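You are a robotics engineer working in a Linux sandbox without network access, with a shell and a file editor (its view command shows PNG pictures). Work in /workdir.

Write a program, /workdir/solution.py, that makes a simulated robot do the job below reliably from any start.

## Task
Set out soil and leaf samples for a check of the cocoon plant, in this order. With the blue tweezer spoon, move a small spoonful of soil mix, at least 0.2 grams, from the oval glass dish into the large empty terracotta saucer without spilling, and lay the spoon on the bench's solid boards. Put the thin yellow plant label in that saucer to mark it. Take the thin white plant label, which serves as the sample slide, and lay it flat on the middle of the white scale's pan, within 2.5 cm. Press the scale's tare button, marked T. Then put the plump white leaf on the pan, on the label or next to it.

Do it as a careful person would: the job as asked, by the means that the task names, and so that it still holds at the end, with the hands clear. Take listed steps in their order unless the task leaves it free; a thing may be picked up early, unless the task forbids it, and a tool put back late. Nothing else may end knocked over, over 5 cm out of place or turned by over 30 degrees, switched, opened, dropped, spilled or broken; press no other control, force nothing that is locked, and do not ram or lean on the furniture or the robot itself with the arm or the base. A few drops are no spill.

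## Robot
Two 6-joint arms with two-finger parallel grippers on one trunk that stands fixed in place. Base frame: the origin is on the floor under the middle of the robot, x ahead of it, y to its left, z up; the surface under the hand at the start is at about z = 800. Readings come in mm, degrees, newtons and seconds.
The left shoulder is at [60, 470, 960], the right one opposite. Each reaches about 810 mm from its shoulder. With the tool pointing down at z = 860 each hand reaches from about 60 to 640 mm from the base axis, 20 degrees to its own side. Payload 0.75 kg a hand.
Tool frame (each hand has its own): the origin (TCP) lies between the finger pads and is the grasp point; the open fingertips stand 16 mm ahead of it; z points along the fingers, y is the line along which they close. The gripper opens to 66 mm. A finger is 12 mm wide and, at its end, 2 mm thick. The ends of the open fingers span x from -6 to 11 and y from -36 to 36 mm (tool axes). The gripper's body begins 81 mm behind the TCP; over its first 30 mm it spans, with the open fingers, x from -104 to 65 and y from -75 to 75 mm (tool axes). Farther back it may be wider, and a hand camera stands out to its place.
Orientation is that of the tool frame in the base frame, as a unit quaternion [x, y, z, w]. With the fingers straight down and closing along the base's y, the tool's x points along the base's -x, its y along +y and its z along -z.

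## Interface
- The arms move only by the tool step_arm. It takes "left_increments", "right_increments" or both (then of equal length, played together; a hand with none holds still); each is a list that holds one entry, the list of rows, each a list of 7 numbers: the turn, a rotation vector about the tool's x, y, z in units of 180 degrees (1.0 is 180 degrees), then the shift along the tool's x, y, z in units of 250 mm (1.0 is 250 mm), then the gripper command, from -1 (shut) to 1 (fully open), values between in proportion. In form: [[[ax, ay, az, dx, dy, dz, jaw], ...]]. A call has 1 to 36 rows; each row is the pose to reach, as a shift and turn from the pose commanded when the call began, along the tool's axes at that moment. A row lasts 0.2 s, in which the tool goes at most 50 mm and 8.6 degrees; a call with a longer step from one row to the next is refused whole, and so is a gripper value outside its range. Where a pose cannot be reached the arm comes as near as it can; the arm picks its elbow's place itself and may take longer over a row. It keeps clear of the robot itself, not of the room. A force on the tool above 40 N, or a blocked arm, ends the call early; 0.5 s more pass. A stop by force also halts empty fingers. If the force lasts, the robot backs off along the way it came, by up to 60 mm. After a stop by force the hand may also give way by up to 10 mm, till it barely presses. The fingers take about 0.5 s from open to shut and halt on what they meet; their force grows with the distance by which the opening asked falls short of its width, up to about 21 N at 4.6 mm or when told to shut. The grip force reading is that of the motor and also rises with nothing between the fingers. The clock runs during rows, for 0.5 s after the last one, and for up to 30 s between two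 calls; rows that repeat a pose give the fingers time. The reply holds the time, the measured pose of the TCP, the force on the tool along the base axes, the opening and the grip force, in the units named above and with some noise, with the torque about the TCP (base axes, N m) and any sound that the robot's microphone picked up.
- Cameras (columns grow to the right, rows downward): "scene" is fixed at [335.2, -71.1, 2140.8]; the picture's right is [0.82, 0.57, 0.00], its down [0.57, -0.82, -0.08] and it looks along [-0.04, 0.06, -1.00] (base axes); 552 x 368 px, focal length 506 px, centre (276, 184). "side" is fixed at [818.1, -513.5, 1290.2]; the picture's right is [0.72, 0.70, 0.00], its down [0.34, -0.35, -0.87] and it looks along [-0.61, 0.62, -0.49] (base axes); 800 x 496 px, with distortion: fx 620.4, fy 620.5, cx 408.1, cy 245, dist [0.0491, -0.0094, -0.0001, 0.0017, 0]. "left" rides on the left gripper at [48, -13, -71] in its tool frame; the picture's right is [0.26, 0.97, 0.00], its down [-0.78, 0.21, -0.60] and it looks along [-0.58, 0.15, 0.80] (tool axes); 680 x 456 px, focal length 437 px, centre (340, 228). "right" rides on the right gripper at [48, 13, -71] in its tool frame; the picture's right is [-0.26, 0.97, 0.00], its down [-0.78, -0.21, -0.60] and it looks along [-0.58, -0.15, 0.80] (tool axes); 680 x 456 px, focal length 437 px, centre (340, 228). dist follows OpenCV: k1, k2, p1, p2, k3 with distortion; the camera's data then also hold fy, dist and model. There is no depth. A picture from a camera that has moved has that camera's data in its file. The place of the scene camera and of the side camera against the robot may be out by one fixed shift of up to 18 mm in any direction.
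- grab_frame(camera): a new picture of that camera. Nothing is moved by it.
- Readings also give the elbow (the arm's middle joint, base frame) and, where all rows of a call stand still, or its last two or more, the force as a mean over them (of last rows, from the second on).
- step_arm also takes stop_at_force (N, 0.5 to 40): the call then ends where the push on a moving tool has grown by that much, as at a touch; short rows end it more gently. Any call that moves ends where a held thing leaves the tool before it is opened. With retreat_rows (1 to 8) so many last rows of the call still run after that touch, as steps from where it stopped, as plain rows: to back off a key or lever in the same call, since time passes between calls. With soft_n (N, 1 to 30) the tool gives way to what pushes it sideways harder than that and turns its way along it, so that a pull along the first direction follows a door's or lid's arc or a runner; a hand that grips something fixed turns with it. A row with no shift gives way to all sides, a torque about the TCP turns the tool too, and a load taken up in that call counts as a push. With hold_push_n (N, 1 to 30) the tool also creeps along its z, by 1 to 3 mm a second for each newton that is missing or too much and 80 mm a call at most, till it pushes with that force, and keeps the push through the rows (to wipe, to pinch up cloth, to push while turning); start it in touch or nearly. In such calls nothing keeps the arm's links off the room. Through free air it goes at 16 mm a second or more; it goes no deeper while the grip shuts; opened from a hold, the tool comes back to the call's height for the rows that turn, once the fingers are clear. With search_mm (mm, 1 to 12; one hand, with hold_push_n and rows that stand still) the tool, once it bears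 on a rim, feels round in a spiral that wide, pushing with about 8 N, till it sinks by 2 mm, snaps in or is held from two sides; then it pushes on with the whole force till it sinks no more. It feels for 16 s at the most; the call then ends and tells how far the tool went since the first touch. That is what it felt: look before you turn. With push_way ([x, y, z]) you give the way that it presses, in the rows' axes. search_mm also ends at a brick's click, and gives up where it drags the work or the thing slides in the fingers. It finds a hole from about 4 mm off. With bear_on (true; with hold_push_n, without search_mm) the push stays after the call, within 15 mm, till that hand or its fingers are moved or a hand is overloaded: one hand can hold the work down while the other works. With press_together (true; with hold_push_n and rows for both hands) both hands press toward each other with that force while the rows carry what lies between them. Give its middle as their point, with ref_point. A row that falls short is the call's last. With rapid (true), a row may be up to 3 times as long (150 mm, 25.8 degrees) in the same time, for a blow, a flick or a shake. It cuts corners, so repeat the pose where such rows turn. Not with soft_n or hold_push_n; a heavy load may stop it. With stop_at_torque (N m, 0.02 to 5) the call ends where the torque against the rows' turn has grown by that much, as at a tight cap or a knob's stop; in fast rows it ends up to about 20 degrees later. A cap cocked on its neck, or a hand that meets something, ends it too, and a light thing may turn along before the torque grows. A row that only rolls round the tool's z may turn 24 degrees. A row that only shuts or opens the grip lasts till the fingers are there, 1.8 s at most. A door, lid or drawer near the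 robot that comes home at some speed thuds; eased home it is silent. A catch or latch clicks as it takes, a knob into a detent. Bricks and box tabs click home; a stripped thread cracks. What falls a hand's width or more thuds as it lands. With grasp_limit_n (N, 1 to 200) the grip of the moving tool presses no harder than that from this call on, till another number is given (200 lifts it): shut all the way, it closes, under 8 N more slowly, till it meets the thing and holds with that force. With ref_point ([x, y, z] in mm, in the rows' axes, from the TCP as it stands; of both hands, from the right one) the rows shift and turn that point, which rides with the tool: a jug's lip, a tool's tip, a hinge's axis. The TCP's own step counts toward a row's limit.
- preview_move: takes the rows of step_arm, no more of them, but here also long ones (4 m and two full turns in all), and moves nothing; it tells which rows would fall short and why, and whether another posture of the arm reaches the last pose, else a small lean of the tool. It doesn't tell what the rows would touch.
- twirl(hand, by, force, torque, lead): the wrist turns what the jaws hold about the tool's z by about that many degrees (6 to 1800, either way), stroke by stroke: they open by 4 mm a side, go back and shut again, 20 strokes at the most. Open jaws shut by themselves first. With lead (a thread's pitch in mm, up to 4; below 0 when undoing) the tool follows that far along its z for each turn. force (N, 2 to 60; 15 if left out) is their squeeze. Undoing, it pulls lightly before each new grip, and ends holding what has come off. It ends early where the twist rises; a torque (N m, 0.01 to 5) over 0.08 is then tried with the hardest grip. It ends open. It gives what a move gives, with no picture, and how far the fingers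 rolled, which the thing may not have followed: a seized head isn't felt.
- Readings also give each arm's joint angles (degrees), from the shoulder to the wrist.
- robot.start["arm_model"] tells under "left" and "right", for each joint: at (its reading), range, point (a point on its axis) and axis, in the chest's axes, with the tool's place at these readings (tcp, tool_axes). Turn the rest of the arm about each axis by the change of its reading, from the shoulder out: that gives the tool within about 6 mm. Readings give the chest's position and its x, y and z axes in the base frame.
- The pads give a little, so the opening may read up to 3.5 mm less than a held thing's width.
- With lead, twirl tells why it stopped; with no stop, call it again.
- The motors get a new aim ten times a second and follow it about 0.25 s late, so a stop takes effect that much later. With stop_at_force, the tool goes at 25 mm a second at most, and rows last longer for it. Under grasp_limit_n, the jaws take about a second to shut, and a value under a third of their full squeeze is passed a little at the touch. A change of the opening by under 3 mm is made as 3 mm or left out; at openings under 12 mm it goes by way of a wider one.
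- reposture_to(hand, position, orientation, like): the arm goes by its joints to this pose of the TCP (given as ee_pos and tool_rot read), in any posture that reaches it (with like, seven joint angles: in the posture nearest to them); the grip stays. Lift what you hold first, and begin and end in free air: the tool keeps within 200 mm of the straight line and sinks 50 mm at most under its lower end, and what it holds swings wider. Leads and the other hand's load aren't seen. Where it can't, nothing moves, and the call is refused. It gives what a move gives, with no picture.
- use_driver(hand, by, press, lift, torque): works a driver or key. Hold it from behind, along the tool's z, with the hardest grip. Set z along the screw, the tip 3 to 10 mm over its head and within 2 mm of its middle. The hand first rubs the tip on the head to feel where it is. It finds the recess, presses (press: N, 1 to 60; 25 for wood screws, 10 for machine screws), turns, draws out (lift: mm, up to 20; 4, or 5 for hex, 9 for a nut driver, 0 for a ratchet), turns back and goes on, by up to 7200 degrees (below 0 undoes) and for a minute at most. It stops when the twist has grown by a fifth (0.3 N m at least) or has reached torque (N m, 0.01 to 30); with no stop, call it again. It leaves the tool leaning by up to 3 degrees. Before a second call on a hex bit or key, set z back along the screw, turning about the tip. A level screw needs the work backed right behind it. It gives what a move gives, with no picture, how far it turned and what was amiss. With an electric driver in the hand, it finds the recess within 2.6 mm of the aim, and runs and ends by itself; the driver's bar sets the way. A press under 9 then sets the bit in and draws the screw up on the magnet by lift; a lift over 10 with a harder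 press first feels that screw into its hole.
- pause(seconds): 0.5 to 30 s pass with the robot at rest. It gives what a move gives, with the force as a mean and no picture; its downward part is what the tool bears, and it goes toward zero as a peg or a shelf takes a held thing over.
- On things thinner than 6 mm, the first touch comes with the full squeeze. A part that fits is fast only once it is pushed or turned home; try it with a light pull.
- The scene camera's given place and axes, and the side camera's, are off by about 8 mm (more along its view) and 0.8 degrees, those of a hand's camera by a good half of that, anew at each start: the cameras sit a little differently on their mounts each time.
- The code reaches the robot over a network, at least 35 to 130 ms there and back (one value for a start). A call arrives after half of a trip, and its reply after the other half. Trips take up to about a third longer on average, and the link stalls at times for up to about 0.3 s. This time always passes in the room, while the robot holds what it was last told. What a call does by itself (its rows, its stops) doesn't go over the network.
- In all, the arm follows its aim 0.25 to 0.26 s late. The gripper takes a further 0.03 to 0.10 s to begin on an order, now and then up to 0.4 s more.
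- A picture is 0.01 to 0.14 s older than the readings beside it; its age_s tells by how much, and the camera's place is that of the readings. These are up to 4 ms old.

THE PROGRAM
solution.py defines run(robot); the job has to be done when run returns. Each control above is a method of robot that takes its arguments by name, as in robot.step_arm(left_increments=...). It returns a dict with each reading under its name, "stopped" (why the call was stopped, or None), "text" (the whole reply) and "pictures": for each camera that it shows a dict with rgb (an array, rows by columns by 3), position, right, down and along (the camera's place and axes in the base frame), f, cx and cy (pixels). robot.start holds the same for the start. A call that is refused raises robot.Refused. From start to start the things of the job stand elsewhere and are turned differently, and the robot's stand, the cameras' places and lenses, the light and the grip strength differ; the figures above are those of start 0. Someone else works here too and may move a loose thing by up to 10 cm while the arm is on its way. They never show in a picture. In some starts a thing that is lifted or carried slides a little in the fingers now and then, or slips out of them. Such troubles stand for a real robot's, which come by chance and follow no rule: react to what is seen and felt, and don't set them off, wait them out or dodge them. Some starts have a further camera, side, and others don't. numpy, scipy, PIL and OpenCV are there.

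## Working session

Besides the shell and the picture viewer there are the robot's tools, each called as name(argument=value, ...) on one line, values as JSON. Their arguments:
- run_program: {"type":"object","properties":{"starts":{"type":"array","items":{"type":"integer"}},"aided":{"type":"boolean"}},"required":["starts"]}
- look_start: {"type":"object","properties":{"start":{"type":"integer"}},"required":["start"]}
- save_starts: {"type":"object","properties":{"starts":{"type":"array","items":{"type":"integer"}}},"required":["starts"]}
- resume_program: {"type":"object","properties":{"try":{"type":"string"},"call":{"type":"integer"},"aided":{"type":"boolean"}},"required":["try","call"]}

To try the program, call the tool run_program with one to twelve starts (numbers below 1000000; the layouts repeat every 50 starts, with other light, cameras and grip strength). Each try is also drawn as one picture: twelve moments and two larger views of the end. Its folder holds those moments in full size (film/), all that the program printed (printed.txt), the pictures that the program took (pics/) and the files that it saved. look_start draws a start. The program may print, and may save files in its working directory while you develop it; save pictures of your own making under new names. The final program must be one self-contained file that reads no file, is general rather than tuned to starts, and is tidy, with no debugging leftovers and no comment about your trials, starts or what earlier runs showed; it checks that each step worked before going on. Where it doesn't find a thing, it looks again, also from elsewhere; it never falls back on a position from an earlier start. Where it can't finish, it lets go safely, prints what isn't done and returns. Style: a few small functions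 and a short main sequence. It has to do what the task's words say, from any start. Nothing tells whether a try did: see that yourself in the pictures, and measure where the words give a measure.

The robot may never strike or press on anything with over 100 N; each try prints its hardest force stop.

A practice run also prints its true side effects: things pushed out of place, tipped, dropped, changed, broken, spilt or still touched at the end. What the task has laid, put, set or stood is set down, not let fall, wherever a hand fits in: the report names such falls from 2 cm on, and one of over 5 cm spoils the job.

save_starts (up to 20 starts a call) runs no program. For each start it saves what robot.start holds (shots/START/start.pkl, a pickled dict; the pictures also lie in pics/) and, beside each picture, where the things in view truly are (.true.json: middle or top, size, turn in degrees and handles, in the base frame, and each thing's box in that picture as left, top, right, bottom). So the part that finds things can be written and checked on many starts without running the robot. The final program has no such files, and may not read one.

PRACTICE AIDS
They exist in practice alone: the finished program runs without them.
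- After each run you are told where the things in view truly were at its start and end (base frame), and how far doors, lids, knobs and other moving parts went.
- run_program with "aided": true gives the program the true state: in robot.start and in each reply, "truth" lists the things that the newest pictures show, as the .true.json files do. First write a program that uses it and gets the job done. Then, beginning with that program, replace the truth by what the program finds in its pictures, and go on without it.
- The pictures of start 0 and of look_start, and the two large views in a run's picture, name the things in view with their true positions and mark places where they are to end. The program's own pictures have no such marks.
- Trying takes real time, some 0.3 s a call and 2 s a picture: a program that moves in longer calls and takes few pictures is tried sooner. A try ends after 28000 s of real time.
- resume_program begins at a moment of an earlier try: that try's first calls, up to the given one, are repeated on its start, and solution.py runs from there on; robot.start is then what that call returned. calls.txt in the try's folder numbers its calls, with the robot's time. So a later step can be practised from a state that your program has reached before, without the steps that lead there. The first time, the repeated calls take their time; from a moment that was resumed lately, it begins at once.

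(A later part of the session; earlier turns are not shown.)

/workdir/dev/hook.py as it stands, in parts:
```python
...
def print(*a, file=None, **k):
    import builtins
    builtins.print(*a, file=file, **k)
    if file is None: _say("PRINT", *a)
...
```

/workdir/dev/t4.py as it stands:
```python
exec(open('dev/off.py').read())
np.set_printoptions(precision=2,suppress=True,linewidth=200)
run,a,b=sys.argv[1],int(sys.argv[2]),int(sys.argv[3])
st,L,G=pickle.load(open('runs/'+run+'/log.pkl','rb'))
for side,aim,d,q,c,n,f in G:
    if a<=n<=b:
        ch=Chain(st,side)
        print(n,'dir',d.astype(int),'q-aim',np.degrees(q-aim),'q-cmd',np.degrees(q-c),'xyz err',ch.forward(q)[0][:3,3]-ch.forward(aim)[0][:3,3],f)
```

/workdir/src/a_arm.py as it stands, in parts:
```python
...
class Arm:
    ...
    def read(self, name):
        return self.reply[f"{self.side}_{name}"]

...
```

run_program(starts=[44,20,2,110,161,212,264,315,368,419,472,526], aided=true)

```text
start 44: the program ran to its end; ended at 384 s after 197 calls; force stops 0; side effects: none; picture: runs/030_start44/film.png
truly, at the start (base frame, mm): tweezer spoon middle [295.0, -295.0, 805.0], turned 82.0 degrees; oval glass dish middle [410.0, -5.0, 826.0], turned 0.0 degrees; pot saucer middle [430.0, -210.0, 810.0], turned -90.0 degrees; potting bench top [460.0, -50.0, 800.0], turned -90.0 degrees; plant label middle [570.0, -180.0, 861.0], turned 0.0 degrees; plant label middle [576.0, 170.0, 848.0], turned 0.0 degrees; kitchen scale pan top [408.0, 240.0, 818.0], turned -90.0 degrees; kitchen scale tare button middle [304.0, 185.0, 819.0], slid to -0.0 (shut 0.0, open 2.0); cocoon plant leaf middle [616.0, 253.0, 805.0], turned -21.0 degrees; kitchen scale middle [390.0, 240.0,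 809.0], turned -90.0 degrees; sprung prong of the tweezer spoon middle [285.0, -322.0, 805.0], turned to -0.0 degrees (shut 0.0, open 15.0); little terracotta pot middle [570.0, -180.0, 830.0], turned -90.0 degrees; little terracotta pot middle [620.0, 170.0, 830.0], turned -90.0 degrees; shrivelled leaf middle [543.0, -282.0, 803.0], turned -55.0 degrees; fertiliser saucer middle [625.0, 340.0, 809.0], turned -90.0 degrees; cream glazed pot middle [575.0, -435.0, 858.0], turned -90.0 degrees
truly, at the end (base frame, mm): tweezer spoon middle [295.0, -295.0, 805.0], turned 99.0 degrees; oval glass dish middle [410.0, -5.0, 826.0], turned 0.0 degrees; pot saucer middle [430.0, -210.0, 810.0], turned -90.0 degrees; potting bench top [460.0, -50.0, 800.0], turned -90.0 degrees; plant label middle [428.0, -218.0, 805.0], turned -2.0 degrees; plant label middle [410.0, 239.0, 818.0], turned 0.0 degrees; kitchen scale pan top [408.0, 240.0, 818.0], turned -90.0 degrees; kitchen scale tare button middle [304.0, 185.0, 819.0], slid to -0.0 (shut 0.0, open 2.0); cocoon plant leaf middle [408.0, 260.0, 823.0], turned -1.0 degrees; sprung prong of the tweezer spoon middle [293.0, -323.0, 805.0], turned to -0.0 degrees (shut 0.0, open 15.0); kitchen scale middle [390.0, 240.0, 809.0], turned -90.0 degrees; cream glazed pot middle [575.0, -435.0, 858.0], turned -90.0 degrees; lid middle [600.0, 505.0, 894.0], turned -90.0 degrees; shrivelled leaf middle [543.0, -282.0, 803.0], turned -55.0 degrees; little terracotta pot middle [570.0, -180.0, 830.0], turned -90.0 degrees; pebble cup middle [575.0, -595.0, 838.0], turned -90.0 degrees
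truly, parts that move: kitchen scale tare button slides from 0 (shut) to 2 (open) mm: -0 at the start, -0 to 2 on the way, -0 at the end; sprung prong of the tweezer spoon turns from 0 (shut) to 15 (open) degrees: -0 at the start, -0 to -0 on the way, -0 at the end; tool drawer slides from 0 (shut) to 320 (open) mm: 0 at the start, 0 to 0 on the way, 0 at the end
All done.

start 20: the program ran to its end; ended at 392 s after 202 calls; force stops 0; side effects: none; picture: runs/030_start20/film.png
truly, at the start (base frame, mm): tweezer spoon middle [310.0, -334.0, 805.0], turned 101.0 degrees; oval glass dish middle [410.0, -5.0, 826.0], turned 0.0 degrees; pot saucer middle [432.0, -266.0, 810.0], turned 100.0 degrees; potting bench top [460.0, -50.0, 800.0], turned -90.0 degrees; plant label middle [570.0, -180.0, 861.0], turned 0.0 degrees; plant label middle [576.0, 170.0, 848.0], turned 0.0 degrees; kitchen scale pan top [408.0, 240.0, 818.0], turned -90.0 degrees; kitchen scale tare button middle [304.0, 185.0, 819.0], slid to -0.0 (shut 0.0, open 2.0); cocoon plant leaf middle [531.0, 309.0, 805.0], turned 88.0 degrees; kitchen scale middle [390.0, 240.0, 809.0], turned -90.0 degrees; little terracotta pot middle [570.0, -180.0, 830.0], turned -90.0 degrees; sprung prong of the tweezer spoon middle [309.0, -362.0, 805.0], turned to -0.0 degrees (shut 0.0, open 15.0); shrivelled leaf middle [543.0, -282.0, 803.0], turned -55.0 degrees; little terracotta pot middle [620.0, 170.0, 830.0], turned -90.0 degrees; fertiliser saucer middle [625.0, 340.0, 809.0], turned -90.0 degrees
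truly, at the end (base frame, mm): tweezer spoon middle [309.0, -334.0, 805.0], turned 99.0 degrees; oval glass dish middle [410.0, -5.0, 826.0], turned 0.0 degrees; pot saucer middle [432.0, -266.0, 810.0], turned 100.0 degrees; potting bench top [460.0, -50.0, 800.0], turned -90.0 degrees; plant label middle [431.0, -266.0, 805.0], turned 1.0 degrees; plant label middle [407.0, 239.0, 818.0], turned -1.0 degrees; kitchen scale pan top [408.0, 240.0, 818.0], turned -90.0 degrees; kitchen scale tare button middle [304.0, 185.0, 819.0], slid to -0.0 (shut 0.0, open 2.0); cocoon plant leaf middle [407.0, 256.0, 823.0], turned 179.0 degrees; sprung prong of the tweezer spoon middle [307.0, -362.0, 805.0], turned to -0.0 degrees (shut 0.0, open 15.0); kitchen scale middle [390.0, 240.0, 809.0], turned -90.0 degrees; cream glazed pot middle [575.0, -435.0, 858.0], turned -90.0 degrees; lid middle [600.0, 505.0, 894.0], turned -90.0 degrees; shrivelled leaf middle [543.0, -282.0, 803.0], turned -55.0 degrees; fertiliser jar middle [600.0, 505.0, 849.0], turned -90.0 degrees; little terracotta pot middle [570.0, -180.0, 830.0], turned -90.0 degrees
truly, parts that move: kitchen scale tare button slides from 0 (shut) to 2 (open) mm: -0 at the start, -0 to 1.5 on the way, -0 at the end; sprung prong of the tweezer spoon turns from 0 (shut) to 15 (open) degrees: -0 at the start, -0 to -0 on the way, -0 at the end; tool drawer slides from 0 (shut) to 320 (open) mm: 0 at the start, 0 to 0 on the way, 0 at the end
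All done.

start 2: the program ran to its end; ended at 399 s after 214 calls; force stops 0; side effects: none; picture: runs/030_start2/film.png
truly, at the start (base frame, mm): tweezer spoon middle [284.0, -196.0, 805.0], turned 107.0 degrees; oval glass dish middle [410.0, 45.0, 826.0], turned 0.0 degrees; pot saucer middle [431.0, -205.0, 810.0], turned -175.0 degrees; potting bench top [460.0, 0.0, 800.0], turned -90.0 degrees; plant label middle [570.0, -130.0, 861.0], turned 0.0 degrees; plant label middle [576.0, 220.0, 848.0], turned 0.0 degrees; kitchen scale pan top [408.0, 290.0, 818.0], turned -90.0 degrees; kitchen scale tare button middle [304.0, 235.0, 819.0], slid to -0.0 (shut 0.0, open 2.0); cocoon plant leaf middle [544.0, 244.0, 805.0], turned -35.0 degrees; kitchen scale middle [390.0, 290.0, 809.0], turned -90.0 degrees; sprung prong of the tweezer spoon middle [285.0, -224.0, 805.0], turned to -0.0 degrees (shut 0.0, open 15.0); little terracotta pot middle [570.0, -130.0, 830.0], turned -90.0 degrees; little terracotta pot middle [620.0, 220.0, 830.0], turned -90.0 degrees; tool drawer middle [416.0, 0.0, 705.0], slid to 0.0 (shut 0.0, open 320.0); shrivelled leaf middle [543.0, -232.0, 803.0], turned -55.0 degrees; fertiliser saucer middle [625.0, 390.0, 809.0], turned -90.0 degrees
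truly, at the end (base frame, mm): tweezer spoon middle [286.0, -198.0, 805.0], turned 99.0 degrees; oval glass dish middle [410.0, 45.0, 826.0], turned 0.0 degrees; pot saucer middle [431.0, -205.0, 810.0], turned -175.0 degrees; potting bench top [460.0, 0.0, 800.0], turned -90.0 degrees; plant label middle [430.0, -215.0, 805.0], turned 10.0 degrees; plant label middle [407.0, 291.0, 818.0], turned -1.0 degrees; kitchen scale pan top [408.0, 290.0, 818.0], turned -90.0 degrees; kitchen scale tare button middle [304.0, 235.0, 819.0], slid to -0.0 (shut 0.0, open 2.0); cocoon plant leaf middle [412.0, 309.0, 823.0], turned -1.0 degrees; kitchen scale middle [390.0, 290.0, 809.0], turned -90.0 degrees; sprung prong of the tweezer spoon middle [284.0, -227.0, 805.0], turned to -0.0 degrees (shut 0.0, open 15.0); cream glazed pot middle [575.0, -385.0, 858.0], turned -90.0 degrees; lid middle [600.0, 555.0, 894.0], turned -90.0 degrees; shrivelled leaf middle [543.0, -232.0, 803.0], turned -55.0 degrees; pebble cup middle [575.0, -545.0, 838.0], turned -90.0 degrees; cloth drawer middle [417.0, -533.0, 705.0], slid to 0.0 (shut 0.0, open 320.0)
truly, parts that move: kitchen scale tare button slides from 0 (shut) to 2 (open) mm: -0 at the start, -0 to 1.6 on the way, -0 at the end; sprung prong of the tweezer spoon turns from 0 (shut) to 15 (open) degrees: -0 at the start, -0 to -0 on the way, -0 at the end; tool drawer slides from 0 (shut) to 320 (open) mm: 0 at the start, 0 to 0 on the way, 0 at the end; cloth drawer slides from 0 (shut) to 320 (open) mm: 0 at the start, 0 to 0 on the way, 0 at the end
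All done.

start 110: the program ran to its end; ended at 384 s after 205 calls; force stops 0; side effects: none; picture: runs/030_start110/film.png
truly, at the start (base frame, mm): tweezer spoon middle [324.0, -265.0, 805.0], turned 102.0 degrees; oval glass dish middle [410.0, -5.0, 826.0], turned 0.0 degrees; pot saucer middle [432.0, -256.0, 810.0], turned -89.0 degrees; potting bench top [460.0, -50.0, 800.0], turned -90.0 degrees; plant label middle [570.0, -180.0, 861.0], turned 0.0 degrees; plant label middle [576.0, 170.0, 848.0], turned 0.0 degrees; kitchen scale pan top [408.0, 240.0, 818.0], turned -90.0 degrees; kitchen scale tare button middle [304.0, 185.0, 819.0], slid to -0.0 (shut 0.0, open 2.0); cocoon plant leaf middle [523.0, 369.0, 805.0], turned 174.0 degrees; kitchen scale middle [390.0, 240.0, 809.0], turned -90.0 degrees; sprung prong of the tweezer spoon middle [323.0, -293.0, 805.0], turned to -0.0 degrees (shut 0.0, open 15.0); little terracotta pot middle [570.0, -180.0, 830.0], turned -90.0 degrees; tool drawer middle [416.0, -50.0, 705.0], slid to 0.0 (shut 0.0, open 320.0); little terracotta pot middle [620.0, 170.0, 830.0], turned -90.0 degrees; shrivelled leaf middle [543.0, -282.0, 803.0], turned -55.0 degrees; fertiliser saucer middle [625.0, 340.0, 809.0], turned -90.0 degrees
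truly, at the end (base frame, mm): tweezer spoon middle [323.0, -264.0, 805.0], turned 99.0 degrees; oval glass dish middle [410.0, -5.0, 826.0], turned 0.0 degrees; pot saucer middle [432.0, -256.0, 810.0], turned -89.0 degrees; potting bench top [460.0, -50.0, 800.0], turned -90.0 degrees; plant label middle [429.0, -258.0, 805.0], turned -32.0 degrees; plant label middle [410.0, 238.0, 818.0], turned 0.0 degrees; kitchen scale pan top [408.0, 240.0, 818.0], turned -90.0 degrees; kitchen scale tare button middle [304.0, 185.0, 819.0], slid to -0.0 (shut 0.0, open 2.0); cocoon plant leaf middle [406.0, 258.0, 823.0], turned -180.0 degrees; sprung prong of the tweezer spoon middle [321.0, -293.0, 805.0], turned to -0.0 degrees (shut 0.0, open 15.0); kitchen scale middle [390.0, 240.0, 809.0], turned -90.0 degrees; lid middle [600.0, 505.0, 894.0], turned -90.0 degrees; cream glazed pot middle [575.0, -435.0, 858.0], turned -90.0 degrees; shrivelled leaf middle [543.0, -282.0, 803.0], turned -55.0 degrees; fertiliser jar middle [600.0, 505.0, 849.0], turned -90.0 degrees; label drawer middle [417.0, 488.0, 705.0], slid to 0.0 (shut 0.0, open 320.0)
truly, parts that move: kitchen scale tare button slides from 0 (shut) to 2 (open) mm: -0 at the start, -0 to 2 on the way, -0 at the end; sprung prong of the tweezer spoon turns from 0 (shut) to 15 (open) degrees: -0 at the start, -0 to -0 on the way, -0 at the end; tool drawer slides from 0 (shut) to 320 (open) mm: 0 at the start, 0 to 0 on the way, 0 at the end; cloth drawer slides from 0 (shut) to 320 (open) mm: 0 at the start, 0 to 0 on the way, 0 at the end; label drawer slides from 0 (shut) to 320 (open) mm: 0 at the start, 0 to 0 on the way, 0 at the end
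All done.

start 161: the program ran to its end; ended at 404 s after 201 calls; force stops 0; side effects: none; picture: runs/030_start161/film.png
truly, at the start (base frame, mm): tweezer spoon middle [271.0, -236.0, 805.0], turned 87.0 degrees; oval glass dish middle [410.0, -5.0, 826.0], turned 0.0 degrees; pot saucer middle [400.0, -236.0, 810.0], turned -139.0 degrees; potting bench top [460.0, -50.0, 800.0], turned -90.0 degrees; plant label middle [570.0, -180.0, 861.0], turned 0.0 degrees; plant label middle [576.0, 170.0, 848.0], turned 0.0 degrees; kitchen scale pan top [408.0, 240.0, 818.0], turned -90.0 degrees; kitchen scale tare button middle [304.0, 185.0, 819.0], slid to -0.0 (shut 0.0, open 2.0); cocoon plant leaf middle [527.0, 360.0, 805.0], turned 109.0 degrees; sprung prong of the tweezer spoon middle [263.0, -263.0, 805.0], turned to -0.0 degrees (shut 0.0, open 15.0); kitchen scale middle [390.0, 240.0, 809.0], turned -90.0 degrees; little terracotta pot middle [570.0, -180.0, 830.0], turned -90.0 degrees; shrivelled leaf middle [543.0, -282.0, 803.0], turned -55.0 degrees; little terracotta pot middle [620.0, 170.0, 830.0], turned -90.0 degrees
truly, at the end (base frame, mm): tweezer spoon middle [272.0, -235.0, 805.0], turned 99.0 degrees; oval glass dish middle [410.0, -5.0, 826.0], turned 0.0 degrees; pot saucer middle [400.0, -236.0, 810.0], turned -139.0 degrees; potting bench top [460.0, -50.0, 800.0], turned -90.0 degrees; plant label middle [398.0, -245.0, 805.0], turned 0.0 degrees; plant label middle [409.0, 237.0, 818.0], turned 1.0 degrees; kitchen scale pan top [408.0, 240.0, 818.0], turned -90.0 degrees; kitchen scale tare button middle [304.0, 185.0, 819.0], slid to -0.0 (shut 0.0, open 2.0); cocoon plant leaf middle [404.0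, 259.0, 823.0], turned -180.0 degrees; sprung prong of the tweezer spoon middle [270.0, -263.0, 805.0], turned to -0.0 degrees (shut 0.0, open 15.0); kitchen scale middle [390.0, 240.0, 809.0], turned -90.0 degrees; cream glazed pot middle [575.0, -435.0, 858.0], turned -90.0 degrees; lid middle [600.0, 505.0, 894.0], turned -90.0 degrees; shrivelled leaf middle [543.0, -282.0, 803.0], turned -55.0 degrees; fertiliser jar middle [600.0, 505.0, 849.0], turned -90.0 degrees; little terracotta pot middle [570.0, -180.0, 830.0], turned -90.0 degrees
truly, parts that move: kitchen scale tare button slides from 0 (shut) to 2 (open) mm: -0 at the start, -0 to 1.4 on the way, -0 at the end; sprung prong of the tweezer spoon turns from 0 (shut) to 15 (open) degrees: -0 at the start, -0 to -0 on the way, -0 at the end; tool drawer slides from 0 (shut) to 320 (open) mm: 0 at the start, 0 to 0 on the way, 0 at the end; label drawer slides from 0 (shut) to 320 (open) mm: 0 at the start, 0 to 0 on the way, 0 at the end
All done.

start 212: the program ran to its end; ended at 416 s after 208 calls; force stops 0; side effects: none; picture: runs/030_start212/film.png
truly, at the start (base frame, mm): tweezer spoon middle [276.0, -168.0, 805.0], turned 134.0 degrees; oval glass dish middle [410.0, 45.0, 826.0], turned 0.0 degrees; pot saucer middle [430.0, -160.0, 810.0], turned -90.0 degrees; potting bench top [460.0, 0.0, 800.0], turned -90.0 degrees; plant label middle [570.0, -130.0, 861.0], turned 0.0 degrees; plant label middle [576.0, 220.0, 848.0], turned 0.0 degrees; kitchen scale pan top [408.0, 290.0, 818.0], turned -90.0 degrees; kitchen scale tare button middle [304.0, 235.0, 819.0], slid to -0.0 (shut 0.0, open 2.0); cocoon plant leaf middle [596.0, 303.0, 805.0],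 turned -18.0 degrees; sprung prong of the tweezer spoon middle [290.0, -193.0, 805.0], turned to -0.0 degrees (shut 0.0, open 15.0); kitchen scale middle [390.0, 290.0, 809.0], turned -90.0 degrees; little terracotta pot middle [570.0, -130.0, 830.0], turned -90.0 degrees; shrivelled leaf middle [543.0, -232.0, 803.0], turned -55.0 degrees; little terracotta pot middle [620.0, 220.0, 830.0], turned -90.0 degrees; cream glazed pot middle [575.0, -385.0, 858.0], turned -90.0 degrees
truly, at the end (base frame, mm): tweezer spoon middle [275.0, -169.0, 805.0], turned 99.0 degrees; oval glass dish middle [410.0, 45.0, 826.0], turned 0.0 degrees; pot saucer middle [430.0, -160.0, 810.0], turned -90.0 degrees; potting bench top [460.0, 0.0, 800.0], turned -90.0 degrees; plant label middle [427.0, -167.0, 805.0], turned -16.0 degrees; plant label middle [410.0, 290.0, 818.0], turned -2.0 degrees; kitchen scale pan top [408.0, 290.0, 818.0], turned -90.0 degrees; kitchen scale tare button middle [304.0, 235.0, 819.0], slid to -0.0 (shut 0.0, open 2.0); cocoon plant leaf middle [409.0, 270.0, 823.0], turned -2.0 degrees; kitchen scale middle [390.0, 290.0, 809.0], turned -90.0 degrees; sprung prong of the tweezer spoon middle [273.0, -198.0, 805.0], turned to -0.0 degrees (shut 0.0, open 15.0); cream glazed pot middle [575.0, -385.0, 858.0], turned -90.0 degrees; lid middle [600.0, 555.0, 894.0], turned -90.0 degrees; shrivelled leaf middle [543.0, -232.0, 803.0], turned -55.0 degrees; pebble cup middle [575.0, -545.0, 838.0], turned -90.0 degrees; fertiliser jar middle [600.0, 555.0, 849.0], turned -90.0 degrees
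truly, parts that move: kitchen scale tare button slides from 0 (shut) to 2 (open) mm: -0 at the start, -0 to 2 on the way, -0 at the end; sprung prong of the tweezer spoon turns from 0 (shut) to 15 (open) degrees: -0 at the start, -0 to -0 on the way, -0 at the end; tool drawer slides from 0 (shut) to 320 (open) mm: 0 at the start, 0 to 0 on the way, 0 at the end
All done.

start 264: the program ran to its end; ended at 431 s after 217 calls; force stops 0; side effects: none; picture: runs/030_start264/film.png
truly, at the start (base frame, mm): tweezer spoon middle [281.0, -196.0, 805.0], turned 123.0 degrees; oval glass dish middle [410.0, -5.0, 826.0], turned 0.0 degrees; pot saucer middle [430.0, -210.0, 810.0], turned -90.0 degrees; potting bench top [460.0, -50.0, 800.0], turned -90.0 degrees; plant label middle [570.0, -180.0, 861.0], turned 0.0 degrees; plant label middle [576.0, 170.0, 848.0], turned 0.0 degrees; kitchen scale pan top [408.0, 240.0, 818.0], turned -90.0 degrees; kitchen scale tare button middle [304.0, 185.0, 819.0], slid to -0.0 (shut 0.0, open 2.0); cocoon plant leaf middle [529.0, 199.0, 805.0], turned 65.0 degrees; sprung prong of the tweezer spoon middle [290.0, -223.0, 805.0], turned to -0.0 degrees (shut 0.0, open 15.0); kitchen scale middle [390.0, 240.0, 809.0], turned -90.0 degrees; little terracotta pot middle [570.0, -180.0, 830.0], turned -90.0 degrees; shrivelled leaf middle [543.0, -282.0, 803.0], turned -55.0 degrees; tool drawer middle [416.0, -50.0, 705.0], slid to 0.0 (shut 0.0, open 320.0); little terracotta pot middle [620.0, 170.0, 830.0], turned -90.0 degrees; cream glazed pot middle [575.0, -435.0, 858.0], turned -90.0 degrees
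truly, at the end (base frame, mm): tweezer spoon middle [278.0, -197.0, 805.0], turned 100.0 degrees; oval glass dish middle [410.0, -5.0, 826.0], turned 0.0 degrees; pot saucer middle [430.0, -210.0, 810.0], turned -90.0 degrees; potting bench top [460.0, -50.0, 800.0], turned -90.0 degrees; plant label middle [430.0, -217.0, 805.0], turned 13.0 degrees; plant label middle [406.0, 240.0, 818.0], turned 0.0 degrees; kitchen scale pan top [408.0, 240.0, 818.0], turned -90.0 degrees; kitchen scale tare button middle [304.0, 185.0, 819.0], slid to -0.0 (shut 0.0, open 2.0); cocoon plant leaf middle [410.0, 259.0, 823.0], turned 1.0 degrees; kitchen scale middle [390.0, 240.0, 809.0], turned -90.0 degrees; sprung prong of the tweezer spoon middle [276.0, -226.0, 805.0], turned to -0.0 degrees (shut 0.0, open 15.0); cream glazed pot middle [575.0, -435.0, 858.0], turned -90.0 degrees; lid middle [600.0, 505.0, 894.0], turned -90.0 degrees; shrivelled leaf middle [543.0, -282.0, 803.0], turned -55.0 degrees; fertiliser jar middle [600.0, 505.0, 849.0], turned -90.0 degrees; little terracotta pot middle [570.0, -180.0, 830.0], turned -90.0 degrees
truly, parts that move: kitchen scale tare button slides from 0 (shut) to 2 (open) mm: -0 at the start, -0 to 2 on the way, -0 at the end; sprung prong of the tweezer spoon turns from 0 (shut) to 15 (open) degrees: -0 at the start, -0 to -0 on the way, -0 at the end; tool drawer slides from 0 (shut) to 320 (open) mm: 0 at the start, 0 to 0 on the way, 0 at the end; label drawer slides from 0 (shut) to 320 (open) mm: 0 at the start, 0 to 0 on the way, 0 at the end
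All done.

start 315: the program ran to its end; ended at 417 s after 211 calls; force stops 0; side effects: none; picture: runs/030_start315/film.png
truly, at the start (base frame, mm): tweezer spoon middle [289.0, -346.0, 805.0], turned 139.0 degrees; oval glass dish middle [410.0, -55.0, 826.0], turned 0.0 degrees; pot saucer middle [430.0, -260.0, 810.0], turned -90.0 degrees; potting bench top [460.0, -100.0, 800.0], turned -90.0 degrees; plant label middle [570.0, -230.0, 861.0], turned 0.0 degrees; plant label middle [576.0, 120.0, 848.0], turned 0.0 degrees; kitchen scale pan top [408.0, 190.0, 818.0], turned -90.0 degrees; kitchen scale tare button middle [304.0, 135.0, 819.0], slid to -0.0 (shut 0.0, open 2.0); cocoon plant leaf middle [489.0, 314.0, 805.0], turned -145.0 degrees; kitchen scale middle [390.0, 190.0, 809.0], turned -90.0 degrees; little terracotta pot middle [620.0, 120.0, 830.0], turned -90.0 degrees; sprung prong of the tweezer spoon middle [305.0, -369.0, 805.0], turned to -0.0 degrees (shut 0.0, open 15.0); fertiliser saucer middle [625.0, 290.0, 809.0], turned -90.0 degrees; little terracotta pot middle [570.0, -230.0, 830.0], turned -90.0 degrees; shrivelled leaf middle [543.0, -332.0, 803.0], turned -55.0 degrees; lid middle [600.0, 455.0, 894.0], turned -90.0 degrees
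truly, at the end (base frame, mm): tweezer spoon middle [285.0, -349.0, 805.0], turned 99.0 degrees; oval glass dish middle [410.0, -55.0, 826.0], turned 0.0 degrees; pot saucer middle [431.0, -255.0, 810.0], turned -90.0 degrees; potting bench top [460.0, -100.0, 800.0], turned -90.0 degrees; plant label middle [428.0, -269.0, 805.0], turned -2.0 degrees; plant label middle [411.0, 191.0, 818.0], turned -2.0 degrees; kitchen scale pan top [408.0, 190.0, 818.0], turned -90.0 degrees; kitchen scale tare button middle [304.0, 135.0, 819.0], slid to -0.0 (shut 0.0, open 2.0); cocoon plant leaf middle [406.0, 208.0, 823.0], turned 178.0 degrees; sprung prong of the tweezer spoon middle [283.0, -377.0, 805.0], turned to -0.0 degrees (shut 0.0, open 15.0); kitchen scale middle [390.0, 190.0, 809.0], turned -90.0 degrees; lid middle [600.0, 455.0, 894.0], turned -90.0 degrees; shrivelled leaf middle [543.0, -332.0, 803.0], turned -55.0 degrees; cream glazed pot middle [575.0, -485.0, 858.0], turned -90.0 degrees; fertiliser jar middle [600.0, 455.0, 849.0], turned -90.0 degrees; label drawer middle [417.0, 438.0, 705.0], slid to 0.0 (shut 0.0, open 320.0)
truly, parts that move: kitchen scale tare button slides from 0 (shut) to 2 (open) mm: -0 at the start, -0 to 2 on the way, -0 at the end; sprung prong of the tweezer spoon turns from 0 (shut) to 15 (open) degrees: -0 at the start, -0 to -0 on the way, -0 at the end; label drawer slides from 0 (shut) to 320 (open) mm: 0 at the start, 0 to 0 on the way, 0 at the end; tool drawer slides from 0 (shut) to 320 (open) mm: 0 at the start, 0 to 0 on the way, 0 at the end; cloth drawer slides from 0 (shut) to 320 (open) mm: 0 at the start, 0 to 0 on the way, 0 at the end
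All done.

start 368: the program ran to its end; ended at 412 s after 220 calls; force stops 0; side effects: none; picture: runs/030_start368/film.png
truly, at the start (base frame, mm): tweezer spoon middle [319.0, -195.0, 805.0], turned 132.0 degrees; oval glass dish middle [422.0, 16.0, 826.0], turned 5.0 degrees; pot saucer middle [480.0, -210.0, 810.0], turned -90.0 degrees; potting bench top [510.0, -50.0, 800.0], turned -90.0 degrees; plant label middle [620.0, -180.0, 861.0], turned 0.0 degrees; plant label middle [626.0, 170.0, 848.0], turned 0.0 degrees; kitchen scale pan top [458.0, 240.0, 818.0], turned -90.0 degrees; kitchen scale tare button middle [354.0, 185.0, 819.0], slid to -0.0 (shut 0.0, open 2.0); cocoon plant leaf middle [553.0, 367.0, 805.0], turned 41.0 degrees; sprung prong of the tweezer spoon middle [332.0, -220.0, 805.0], turned to -0.0 degrees (shut 0.0, open 15.0); kitchen scale middle [440.0, 240.0, 809.0], turned -90.0 degrees; tool drawer middle [466.0, -50.0, 705.0], slid to 0.0 (shut 0.0, open 320.0); little terracotta pot middle [620.0, -180.0, 830.0], turned -90.0 degrees; shrivelled leaf middle [593.0, -282.0, 803.0], turned -55.0 degrees; little terracotta pot middle [670.0, 170.0, 830.0], turned -90.0 degrees
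truly, at the end (base frame, mm): tweezer spoon middle [319.0, -204.0, 805.0], turned 100.0 degrees; oval glass dish middle [422.0, 16.0, 826.0], turned 5.0 degrees; pot saucer middle [480.0, -210.0, 810.0], turned -90.0 degrees; potting bench top [510.0, -50.0, 800.0], turned -90.0 degrees; plant label middle [476.0, -217.0, 809.0], turned -16.0 degrees; plant label middle [462.0, 238.0, 818.0], turned -1.0 degrees; kitchen scale pan top [458.0, 240.0, 818.0], turned -90.0 degrees; kitchen scale tare button middle [354.0, 185.0, 819.0], slid to -0.0 (shut 0.0, open 2.0); cocoon plant leaf middle [459.0, 257.0, 823.0], turned -3.0 degrees; sprung prong of the tweezer spoon middle [317.0, -233.0, 805.0], turned to -0.0 degrees (shut 0.0, open 15.0); kitchen scale middle [440.0, 240.0, 809.0], turned -90.0 degrees; cream glazed pot middle [625.0, -435.0, 858.0], turned -90.0 degrees; lid middle [650.0, 505.0, 894.0], turned -90.0 degrees; shrivelled leaf middle [593.0, -282.0, 803.0], turned -55.0 degrees; label drawer middle [467.0, 488.0, 705.0], slid to 0.0 (shut 0.0, open 320.0); fertiliser jar middle [650.0, 505.0, 849.0], turned -90.0 degrees
truly, parts that move: kitchen scale tare button slides from 0 (shut) to 2 (open) mm: -0 at the start, -0 to 1 on the way, -0 at the end; sprung prong of the tweezer spoon turns from 0 (shut) to 15 (open) degrees: -0 at the start, -0 to -0 on the way, -0 at the end; tool drawer slides from 0 (shut) to 320 (open) mm: 0 at the start, 0 to 0 on the way, 0 at the end; dial turns from 0 (shut) to 355 (open) degrees: 0 at the start, 0 to 0 on the way, 0 at the end; label drawer slides from 0 (shut) to 320 (open) mm: 0 at the start, 0 to 0 on the way, 0 at the end
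All done.

start 419: the program ran to its end; ended at 399 s after 203 calls; force stops 0; side effects: leaf was dropped, not set down; cocoon plant leaf was let fall 10 cm into its place; picture: runs/030_start419/film.png
truly, at the start (base frame, mm): tweezer spoon middle [351.0, -258.0, 805.0], turned 72.0 degrees; oval glass dish middle [419.0, 6.0, 826.0], turned -3.0 degrees; pot saucer middle [481.0, -232.0, 810.0], turned -174.0 degrees; potting bench top [510.0, -50.0, 800.0], turned -90.0 degrees; plant label middle [620.0, -180.0, 861.0], turned 0.0 degrees; plant label middle [626.0, 170.0, 848.0], turned 0.0 degrees; kitchen scale pan top [458.0, 240.0, 818.0], turned -90.0 degrees; kitchen scale tare button middle [354.0, 185.0, 819.0], slid to -0.0 (shut 0.0, open 2.0); cocoon plant leaf middle [563.0, 370.0, 805.0], turned -93.0 degrees; sprung prong of the tweezer spoon middle [336.0, -283.0, 805.0], turned to -0.0 degrees (shut 0.0, open 15.0); kitchen scale middle [440.0, 240.0, 809.0], turned -90.0 degrees; little terracotta pot middle [620.0, -180.0, 830.0], turned -90.0 degrees; shrivelled leaf middle [593.0, -282.0, 803.0], turned -55.0 degrees
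truly, at the end (base frame, mm): tweezer spoon middle [351.0, -259.0, 805.0], turned 100.0 degrees; oval glass dish middle [419.0, 6.0, 826.0], turned -3.0 degrees; pot saucer middle [481.0, -232.0, 810.0], turned -174.0 degrees; potting bench top [510.0, -50.0, 800.0], turned -90.0 degrees; plant label middle [480.0, -241.0, 805.0], turned -1.0 degrees; plant label middle [455.0, 235.0, 818.0], turned 15.0 degrees; kitchen scale pan top [458.0, 240.0, 818.0], turned -90.0 degrees; kitchen scale tare button middle [354.0, 185.0, 819.0], slid to -0.0 (shut 0.0, open 2.0); cocoon plant leaf middle [467.0, 285.0, 823.0], turned 13.0 degrees; sprung prong of the tweezer spoon middle [349.0, -288.0, 805.0], turned to -0.0 degrees (shut 0.0, open 15.0); kitchen scale middle [440.0, 240.0, 809.0], turned -90.0 degrees; cream glazed pot middle [625.0, -435.0, 858.0], turned -90.0 degrees; shrivelled leaf middle [593.0, -282.0, 803.0], turned -55.0 degrees; lid middle [650.0, 505.0, 894.0], turned -90.0 degrees; label drawer middle [467.0, 488.0, 705.0], slid to -0.0 (shut 0.0, open 320.0); fertiliser jar middle [650.0, 505.0, 849.0], turned -90.0 degrees
truly, parts that move: kitchen scale tare button slides from 0 (shut) to 2 (open) mm: -0 at the start, -0 to 2 on the way, -0 at the end; sprung prong of the tweezer spoon turns from 0 (shut) to 15 (open) degrees: -0 at the start, -0 to -0 on the way, -0 at the end; label drawer slides from 0 (shut) to 320 (open) mm: -0 at the start, -0 to -0 on the way, -0 at the end; tool drawer slides from 0 (shut) to 320 (open) mm: 0 at the start, 0 to 0 on the way, 0 at the end
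add_leaf: the left arm was stopped: stopped in row 24 (left hand): the held thing left the tool; the commanded pose is now the measured one
All done.

start 472: the program ran to its end; ended at 404 s after 193 calls; force stops 0; side effects: none; picture: runs/030_start472/film.png
truly, at the start (base frame, mm): tweezer spoon middle [280.0, -365.0, 805.0], turned 61.0 degrees; oval glass dish middle [402.0, -52.0, 826.0], turned 179.0 degrees; pot saucer middle [416.0, -320.0, 810.0], turned -171.0 degrees; potting bench top [460.0, -100.0, 800.0], turned -90.0 degrees; plant label middle [570.0, -230.0, 861.0], turned 0.0 degrees; plant label middle [576.0, 120.0, 848.0], turned 0.0 degrees; kitchen scale pan top [408.0, 190.0, 818.0], turned -90.0 degrees; kitchen scale tare button middle [304.0, 135.0, 819.0], slid to -0.0 (shut 0.0, open 2.0); cocoon plant leaf middle [555.0, 172.0, 805.0], turned 88.0 degrees; kitchen scale middle [390.0, 190.0, 809.0], turned -90.0 degrees; little terracotta pot middle [570.0, -230.0, 830.0], turned -90.0 degrees; sprung prong of the tweezer spoon middle [261.0, -387.0, 805.0], turned to -0.0 degrees (shut 0.0, open 15.0); shrivelled leaf middle [543.0, -332.0, 803.0], turned -55.0 degrees; cream glazed pot middle [575.0, -485.0, 858.0], turned -90.0 degrees; tool drawer middle [416.0, -100.0, 705.0], slid to 0.0 (shut 0.0, open 320.0); little terracotta pot middle [620.0, 120.0, 830.0], turned -90.0 degrees
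truly, at the end (base frame, mm): tweezer spoon middle [282.0, -365.0, 805.0], turned 99.0 degrees; oval glass dish middle [402.0, -52.0, 826.0], turned 179.0 degrees; pot saucer middle [416.0, -320.0, 810.0], turned -171.0 degrees; potting bench top [460.0, -100.0, 800.0], turned -90.0 degrees; plant label middle [410.0, -328.0, 805.0], turned -31.0 degrees; plant label middle [408.0, 189.0, 818.0], turned 0.0 degrees; kitchen scale pan top [408.0, 190.0, 818.0], turned -90.0 degrees; kitchen scale tare button middle [304.0, 135.0, 819.0], slid to -0.0 (shut 0.0, open 2.0); cocoon plant leaf middle [406.0, 210.0, 823.0], turned 179.0 degrees; sprung prong of the tweezer spoon middle [280.0, -394.0, 805.0], turned to -0.0 degrees (shut 0.0, open 15.0); kitchen scale middle [390.0, 190.0, 809.0], turned -90.0 degrees; lid middle [600.0, 455.0, 894.0], turned -90.0 degrees; shrivelled leaf middle [543.0, -332.0, 803.0], turned -55.0 degrees; cream glazed pot middle [575.0, -485.0, 858.0], turned -90.0 degrees; fertiliser jar middle [600.0, 455.0, 849.0], turned -90.0 degrees; little terracotta pot middle [570.0, -230.0, 830.0], turned -90.0 degrees
truly, parts that move: kitchen scale tare button slides from 0 (shut) to 2 (open) mm: -0 at the start, -0 to 1.4 on the way, -0 at the end; sprung prong of the tweezer spoon turns from 0 (shut) to 15 (open) degrees: -0 at the start, -0 to -0 on the way, -0 at the end; tool drawer slides from 0 (shut) to 320 (open) mm: 0 at the start, 0 to 0 on the way, 0 at the end; label drawer slides from 0 (shut) to 320 (open) mm: -0 at the start, -0 to -0 on the way, -0 at the end; cloth drawer slides from 0 (shut) to 320 (open) mm: 0 at the start, 0 to 0 on the way, 0 at the end
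All done.

start 526: the program ran to its end; ended at 411 s after 209 calls; force stops 0; side effects: none; picture: runs/030_start526/film.png
truly, at the start (base frame, mm): tweezer spoon middle [311.0, -220.0, 805.0], turned 70.0 degrees; oval glass dish middle [410.0, -5.0, 826.0], turned 0.0 degrees; pot saucer middle [437.0, -205.0, 810.0], turned 178.0 degrees; potting bench top [460.0, -50.0, 800.0], turned -90.0 degrees; plant label middle [570.0, -180.0, 861.0], turned 0.0 degrees; plant label middle [576.0, 170.0, 848.0], turned 0.0 degrees; kitchen scale pan top [408.0, 240.0, 818.0], turned -90.0 degrees; kitchen scale tare button middle [304.0, 185.0, 819.0], slid to -0.0 (shut 0.0, open 2.0); cocoon plant leaf middle [517.0, 356.0, 805.0], turned 89.0 degrees; sprung prong of the tweezer spoon middle [295.0, -244.0, 805.0], turned to -0.0 degrees (shut 0.0, open 15.0); kitchen scale middle [390.0, 240.0, 809.0], turned -90.0 degrees; little terracotta pot middle [570.0, -180.0, 830.0], turned -90.0 degrees; shrivelled leaf middle [543.0, -282.0, 803.0], turned -55.0 degrees; little terracotta pot middle [620.0, 170.0, 830.0], turned -90.0 degrees; fertiliser saucer middle [625.0, 340.0, 809.0], turned -90.0 degrees; cream glazed pot middle [575.0, -435.0, 858.0], turned -90.0 degrees
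truly, at the end (base frame, mm): tweezer spoon middle [313.0, -226.0, 805.0], turned 100.0 degrees; oval glass dish middle [410.0, -5.0, 826.0], turned 0.0 degrees; pot saucer middle [437.0, -205.0, 810.0], turned 178.0 degrees; potting bench top [460.0, -50.0, 800.0], turned -90.0 degrees; plant label middle [437.0, -212.0, 805.0], turned -2.0 degrees; plant label middle [408.0, 241.0, 818.0], turned -1.0 degrees; kitchen scale pan top [408.0, 240.0, 818.0], turned -90.0 degrees; kitchen scale tare button middle [304.0, 185.0, 819.0], slid to -0.0 (shut 0.0, open 2.0); cocoon plant leaf middle [406.0, 264.0, 823.0], turned 179.0 degrees; sprung prong of the tweezer spoon middle [311.0, -255.0, 805.0], turned to -0.0 degrees (shut 0.0, open 15.0); kitchen scale middle [390.0, 240.0, 809.0], turned -90.0 degrees; cream glazed pot middle [575.0, -435.0, 858.0], turned -90.0 degrees; lid middle [600.0, 505.0, 894.0], turned -90.0 degrees; shrivelled leaf middle [543.0, -282.0, 803.0], turned -55.0 degrees; fertiliser jar middle [600.0, 505.0, 849.0], turned -90.0 degrees; little terracotta pot middle [570.0, -180.0, 830.0], turned -90.0 degrees
truly, parts that move: kitchen scale tare button slides from 0 (shut) to 2 (open) mm: -0 at the start, -0 to 1.1 on the way, -0 at the end; sprung prong of the tweezer spoon turns from 0 (shut) to 15 (open) degrees: -0 at the start, -0 to -0 on the way, -0 at the end; tool drawer slides from 0 (shut) to 320 (open) mm: 0 at the start, 0 to 0 on the way, 0 at the end; label drawer slides from 0 (shut) to 320 (open) mm: 0 at the start, 0 to 0 on the way, 0 at the end
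All done.
```

```bash
cd /workdir && python3 tools/sum.py 030 | cut -c1-260; tail -22 runs/030_start419/dev.txt | cut -c1-190; tail -16 runs/030_start419/calls.txt | cut -c1-220; ls runs/030_start419/pics | tail -8
```

```text
110 (384s) Sr; g0; g568; g549; Sl; m159 [14 -2 ]; m157 [14 -2 ]; m696 [ 4 11 ]
161 (404s) Sr; g0; g445; g452; Sl; m159 [14 -0 ]; m157 [15 0 ]; m652 [ 2 13 ]
2 (400s) Sr; g0; g1389; g1420; Sl; m151 [10 1 ]; m156 [10 0 ]; m627 [ 7 15 ]
20 (392s) Sr; g0; g275; g291; 86:off[0.9 0.3 4.2]; Sl; m156 [11 -0 ]; m158 [11 -1 ]; m640 [ 5 12 ]
212 (416s) Sr; g0; g591; g562; Sl; m148 [17 -1 ]; m151 [15 -1 ]; m614 [ 6 -13 ]
264 (431s) Sr; g0; g597; g659; Sl; m158 [11 -0 ]; m157 [11 -0 ]; m644 [ 6 13 ]
315 (417s) Sr; g0; g262; g297; 92:~ pot saucer [430, -260, 810] -> [431, -255, 810] -90 0; Sl; m161 [16 1 ]; m159 [16 1 ]; m618 [ 6 14 ]
368 (412s) Sr; g0; g203; g193; Sl; m166 [17 -1 ]; m164 [16 -1 ]; m635 [ 6 12 ]
419 (399s) Sr; g0; g585; g586; Sl; m155 [ 9 -2 ]; m159 [ 8 -1 ]; 193:STOP stopped in row 24 (left hand): the held thing left the tool; the commanded pose is now the measured one; 193:PRINT add_leaf: the left arm was stopped: stopped in row 24 (left hand): the 
44 (384s) Sr; g0; g705; g704; Sl; m168 [14 -2 ]; m170 [15 -2 ]; 171:room5; m660 [ 4 13 ]
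472 (404s) Sr; g0; g609; g630; Sl; m162 [12 -1 ]; m161 [13 -2 ]; m669 [ 4 13 ]
526 (410s) Sr; g0; g718; g699; Sl; m158 [14 0 ]; m161 [14 1 ]; m628 [ 4 17 ]
[177 348s] locate button (359.8 185.9 800.0 | 155 -0) m0.94 true [354.0, 185.0, 819.0] yNone tNone
[180 352s] locate scale (445.8 240.6 800.0 | -180 -0) m0.99 true [440.0, 240.0, 809.0] y-90.0 t0
[182 355s]   marks 159 [ 8. -1.]
[182 355s] == leaf_added False
[184 359s] locate leaf (569.5 372.4 805.0 | 87 -0) m0.89 true [563.0, 370.0, 805.0] y-93.0 t30
[184 359s]   way cost 0.9 room 14 z axis [-0.01 -0.17 -0.98]
[187 366s]   track leaf (568.8 371.5 805.0 | 85 -0) m0.85 d1.1 true [563.0, 370.0, 805.0] y-93.0 t30
[189 370s]   closed in, off by [-0.3 -0.3  1.7] force [3.5, -0.5, 5.7]
[190 372s]   grip 0 -> 10.3 tip [567.3 371.3 803.8]
[191 374s]   way cost 0.5 room 53 z axis [ 0.17  0.04 -0.98]
[193 382s] STOP stopped in row 24 (left hand): the held thing left the tool; the commanded pose is now the measured one
[193 382s] PRINT add_leaf: the left arm was stopped: stopped in row 24 (left hand): the held thing left the tool; the commanded pose is now the measured one
[194 384s]   grip 26 -> 25.8 tip [466.3 264.5 939.1]
[195 384s] == recover None
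[195 384s] == add_leaf None
[197 388s] locate button (360.3 186.1 800.0 | 157 -0) m0.95 true [354.0, 185.0, 819.0] yNone tNone
[200 392s] locate scale (445.6 240.6 800.0 | 180 -0) m0.99 true [440.0, 240.0, 809.0] y-90.0 t0
[202 394s]   marks 474 [10. 31.]
[202 394s] == leaf_added True
[203 399s] == park None
[203 399s] PRINT All done.
[203 399s] cpu 28
188 368.5 s step_arm
189 369.9 s step_arm
190 372.1 s step_arm
191 374.2 s step_arm
192 376.2 s step_arm
193 382.2 s step_arm
194 383.6 s step_arm
195 384.5 s reposture_to
196 387.8 s step_arm
197 387.9 s grab_frame
198 389.5 s step_arm
199 391.7 s step_arm
200 391.8 s grab_frame
201 394.5 s step_arm
202 394.6 s grab_frame
203 398.7 s step_arm
219_left.json
219_left.png
230_left.json
230_left.png
234_left.json
234_left.png
236_left.json
236_left.png
```

```bash
cd /workdir && f=""; for s in 419 2 212 315 368 472; do f="$f $(ls runs/030_start$s/pics/*_left.png | tail -1)"; done; python3 - $f <<'E'
import cv2,sys,numpy as np
ims=[cv2.resize(cv2.imread(f)[20:260,190:490],None,fx=1.5,fy=1.5) for f in sys.argv[1:]]
cv2.imwrite('view/a.png',np.vstack([np.hstack(ims[:3]),np.hstack(ims[3:])]))
E
```

```text
(no output)
```

View /workdir/view/a.png

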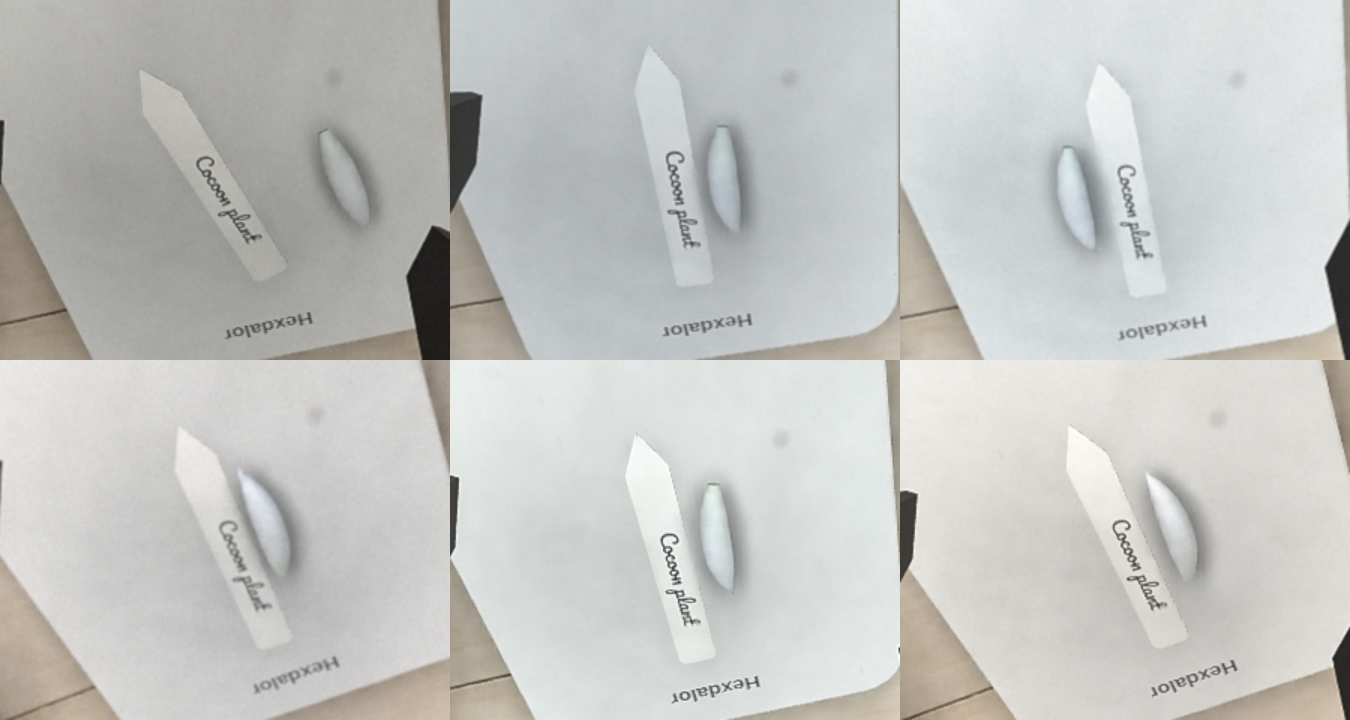

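```bash
cd /workdir && python3 - <<'E'
import glob,re
import numpy as np
for d in sorted(glob.glob('runs/*')):
    try: T=open(d+'/dev.txt').read()
    except: continue
    o=[]
    for n,name,a,b in re.findall(r'\[(\d+) \d+s\] +~ ([a-zA-Z ]+) \[(.*?)\] -> \[(.*?)\]',T):
        a,b=np.array(eval(a)),np.array(eval(b))
        if np.linalg.norm(a-b)>12: o.append('%s:%s %.0f'%(n,name,np.linalg.norm(a-b)))
    if 'left the tool' in T: o.append('LEFT')
    h=[np.array(x.split(),float) for x in re.findall(r'held spoon \[(.*?)\]',T)]
    if len(h)>1 and abs(h[1][0]-h[0][0])>2.5: o.append('slide %.1f'%(h[1][0]-h[0][0]))
    if o: print(d[5:],o[:5])
E
```

```text
018_start0 ['36:tweezer spoon 37', '37:tweezer spoon 96', '38:tweezer spoon 194', '40:tweezer spoon 307', '42:tweezer spoon 325']
018_start1 ['34:tweezer spoon 39', '35:tweezer spoon 95', '36:tweezer spoon 251', '38:tweezer spoon 306', '40:tweezer spoon 327']
024_start16 ['66:tweezer spoon 59']
025_start13 ['33:tweezer spoon 46']
025_start30 ['32:tweezer spoon 57', 'slide -3.3']
025_start36 ['33:tweezer spoon 65']
025_start58 ['48:tweezer spoon 66', 'slide -4.6']
026_start5 ['30:tweezer spoon 82']
027_start58 ['slide -2.8']
028_start30 ['32:tweezer spoon 60', 'slide -3.3']
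028_start37 ['slide -6.4']
029_start32 ['slide -2.7']
030_start419 ['LEFT', 'slide 4.1']
```

```bash
cd /workdir && cat dev/res.py; cat dev/x6.py; python3 dev/t4.py 030_start419 189 194 | cut -c1-60,130-230
```

```text
def _resume(robot, run, n, side="right"):
    """rebuilds a Hand as it was at the look with spy number <= n"""
    import types
    st, L, G = pickle.load(open("/workdir/" + run + "/log.pkl", "rb"))
    l = [l for l in L if l["side"] == side and l["n"] <= n][-1]
    names = (["saucer", "pot"], ["soil", "spoon", "yellow label"]) if side == "right" else (["scale", "button", "small saucer"], ["pot", "soil", "white label", "leaf"])
    h = Hand(types.SimpleNamespace(start=st), side, *names); h.robot = robot
    h.errors, h.mount, h.wood, h.front, h.known = l["errors"], l["mount"], l["wood"], l["front"], l["known"]
    h.held = l["held"] and Held(*l["held"]); h.opening = 0 if h.held else 66
    h.reply = robot.pause(seconds=0.5); h.rest(); h.anchor()
    return h
_V = {
 "cur":  [(-30, 28, 35), (-15, 8, 35), (12, -17, 35), (22, -17, 25), (25, 8, 10), (27, 38, -4)],
 "deep": [(-30, 28, 35), (-15, 8, 35), (20, -24, 35), (30, -22, 25), (33, -6, 13), (35, 15, 4), (35, 38, -4)],
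 "flat": [(-35, 28, 22), (-25, 6, 22), (15, -17, 22), (35, -17, 20), (38, 3, 9), (38, 38, -4)],
 "long": [(-45, 28, 22), (-40, 6, 22), (-10, -12, 22), (35, -12, 18), (40, 3, 9), (40, 38, -4)],
}
def _test(robot):
    h = Hand(robot, "right", ["saucer", "pot"], ["soil", "spoon", "yellow label"])
    L = Hand(robot, "left", [], []); L.park(); h.survey(); h.locate("soil"); take_spoon(h)
    soil = h.known["soil"][:3, 3]
    L.go(L.view_pose(soil + [0, -15, 60], 330, tip_pose([0, 0, 0], -90, 45)[:3, :3], 120))
    ims = []
    names = list(_V) * 2
    for k, name in enumerate(names):
        p = soil + [-40 + 28 * (k % 4), (-25, 30)[k // 4], 0]
        ps = [s @ h.held.tool for s in spoon_course(p, 75, [(-60, 65, 20)] + _V[name])]
        try:
            h.go(ps[0], within=2); h.move(*ps[1:], speed=6, spin=3, wait=3)
            h.move(spoon_course(soil, 75, [(0, 60, -4)])[0] @ h.held.tool, speed=15)
            im = robot.grab_frame(camera="left")["pictures"]["left"]["rgb"][20:220, 240:440, ::-1].copy()
            h.look()
            im = cv2.resize(im, None, fx=2, fy=2, interpolation=cv2.INTER_CUBIC); cv2.putText(im, name, (5, 25), 0, 1, (0, 255, 255), 2); ims.append(im)
            h.move(*[s @ h.held.tool for s in spoon_course(soil + [-75, -25, 0], 80, [(0, 60, -4), (0, 25, 60), (0, 30, 95), (0, 70, 30)], 45)], speed=12, spin=6)
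        except Trouble as e:
            print(name, e)
    ims += [ims[0] * 0] * 8
    cv2.imwrite("bowls.png", np.vstack([np.hstack(ims[:4]), np.hstack(ims[4:8])]))
189 dir [ 1  1  1  1 -1 -1] q-aim [ 0.03 -0.16 -0.05  0.09  6 -0.61  1.72] [3.5, -0.5, 5.7]
190 dir [0 0 0 0 0 0] q-aim [ 0.03 -0.06  0.07 -0.1   0.24   0.2] [-11.2, 1.4, -0.3]
191 dir [-1 -1 -1 -1  1  1] q-aim [ 0.07 -0.06  0.05 -0.06  6 -0.37  0.24] [0.5, -0.2, -8.7]
192 dir [-1 -1 -1 -1  1  1] q-aim [-0.13 -0.11  0.24 -0.04 -2  1.3  -0.28] [0.3, -0.9, -8.6]
194 dir [0 0 0 0 0 0] q-aim [ 0.03  0.02 -0.6  -0.13  0.53 - 2.9] [2.3, -0.6, -4.8]
```

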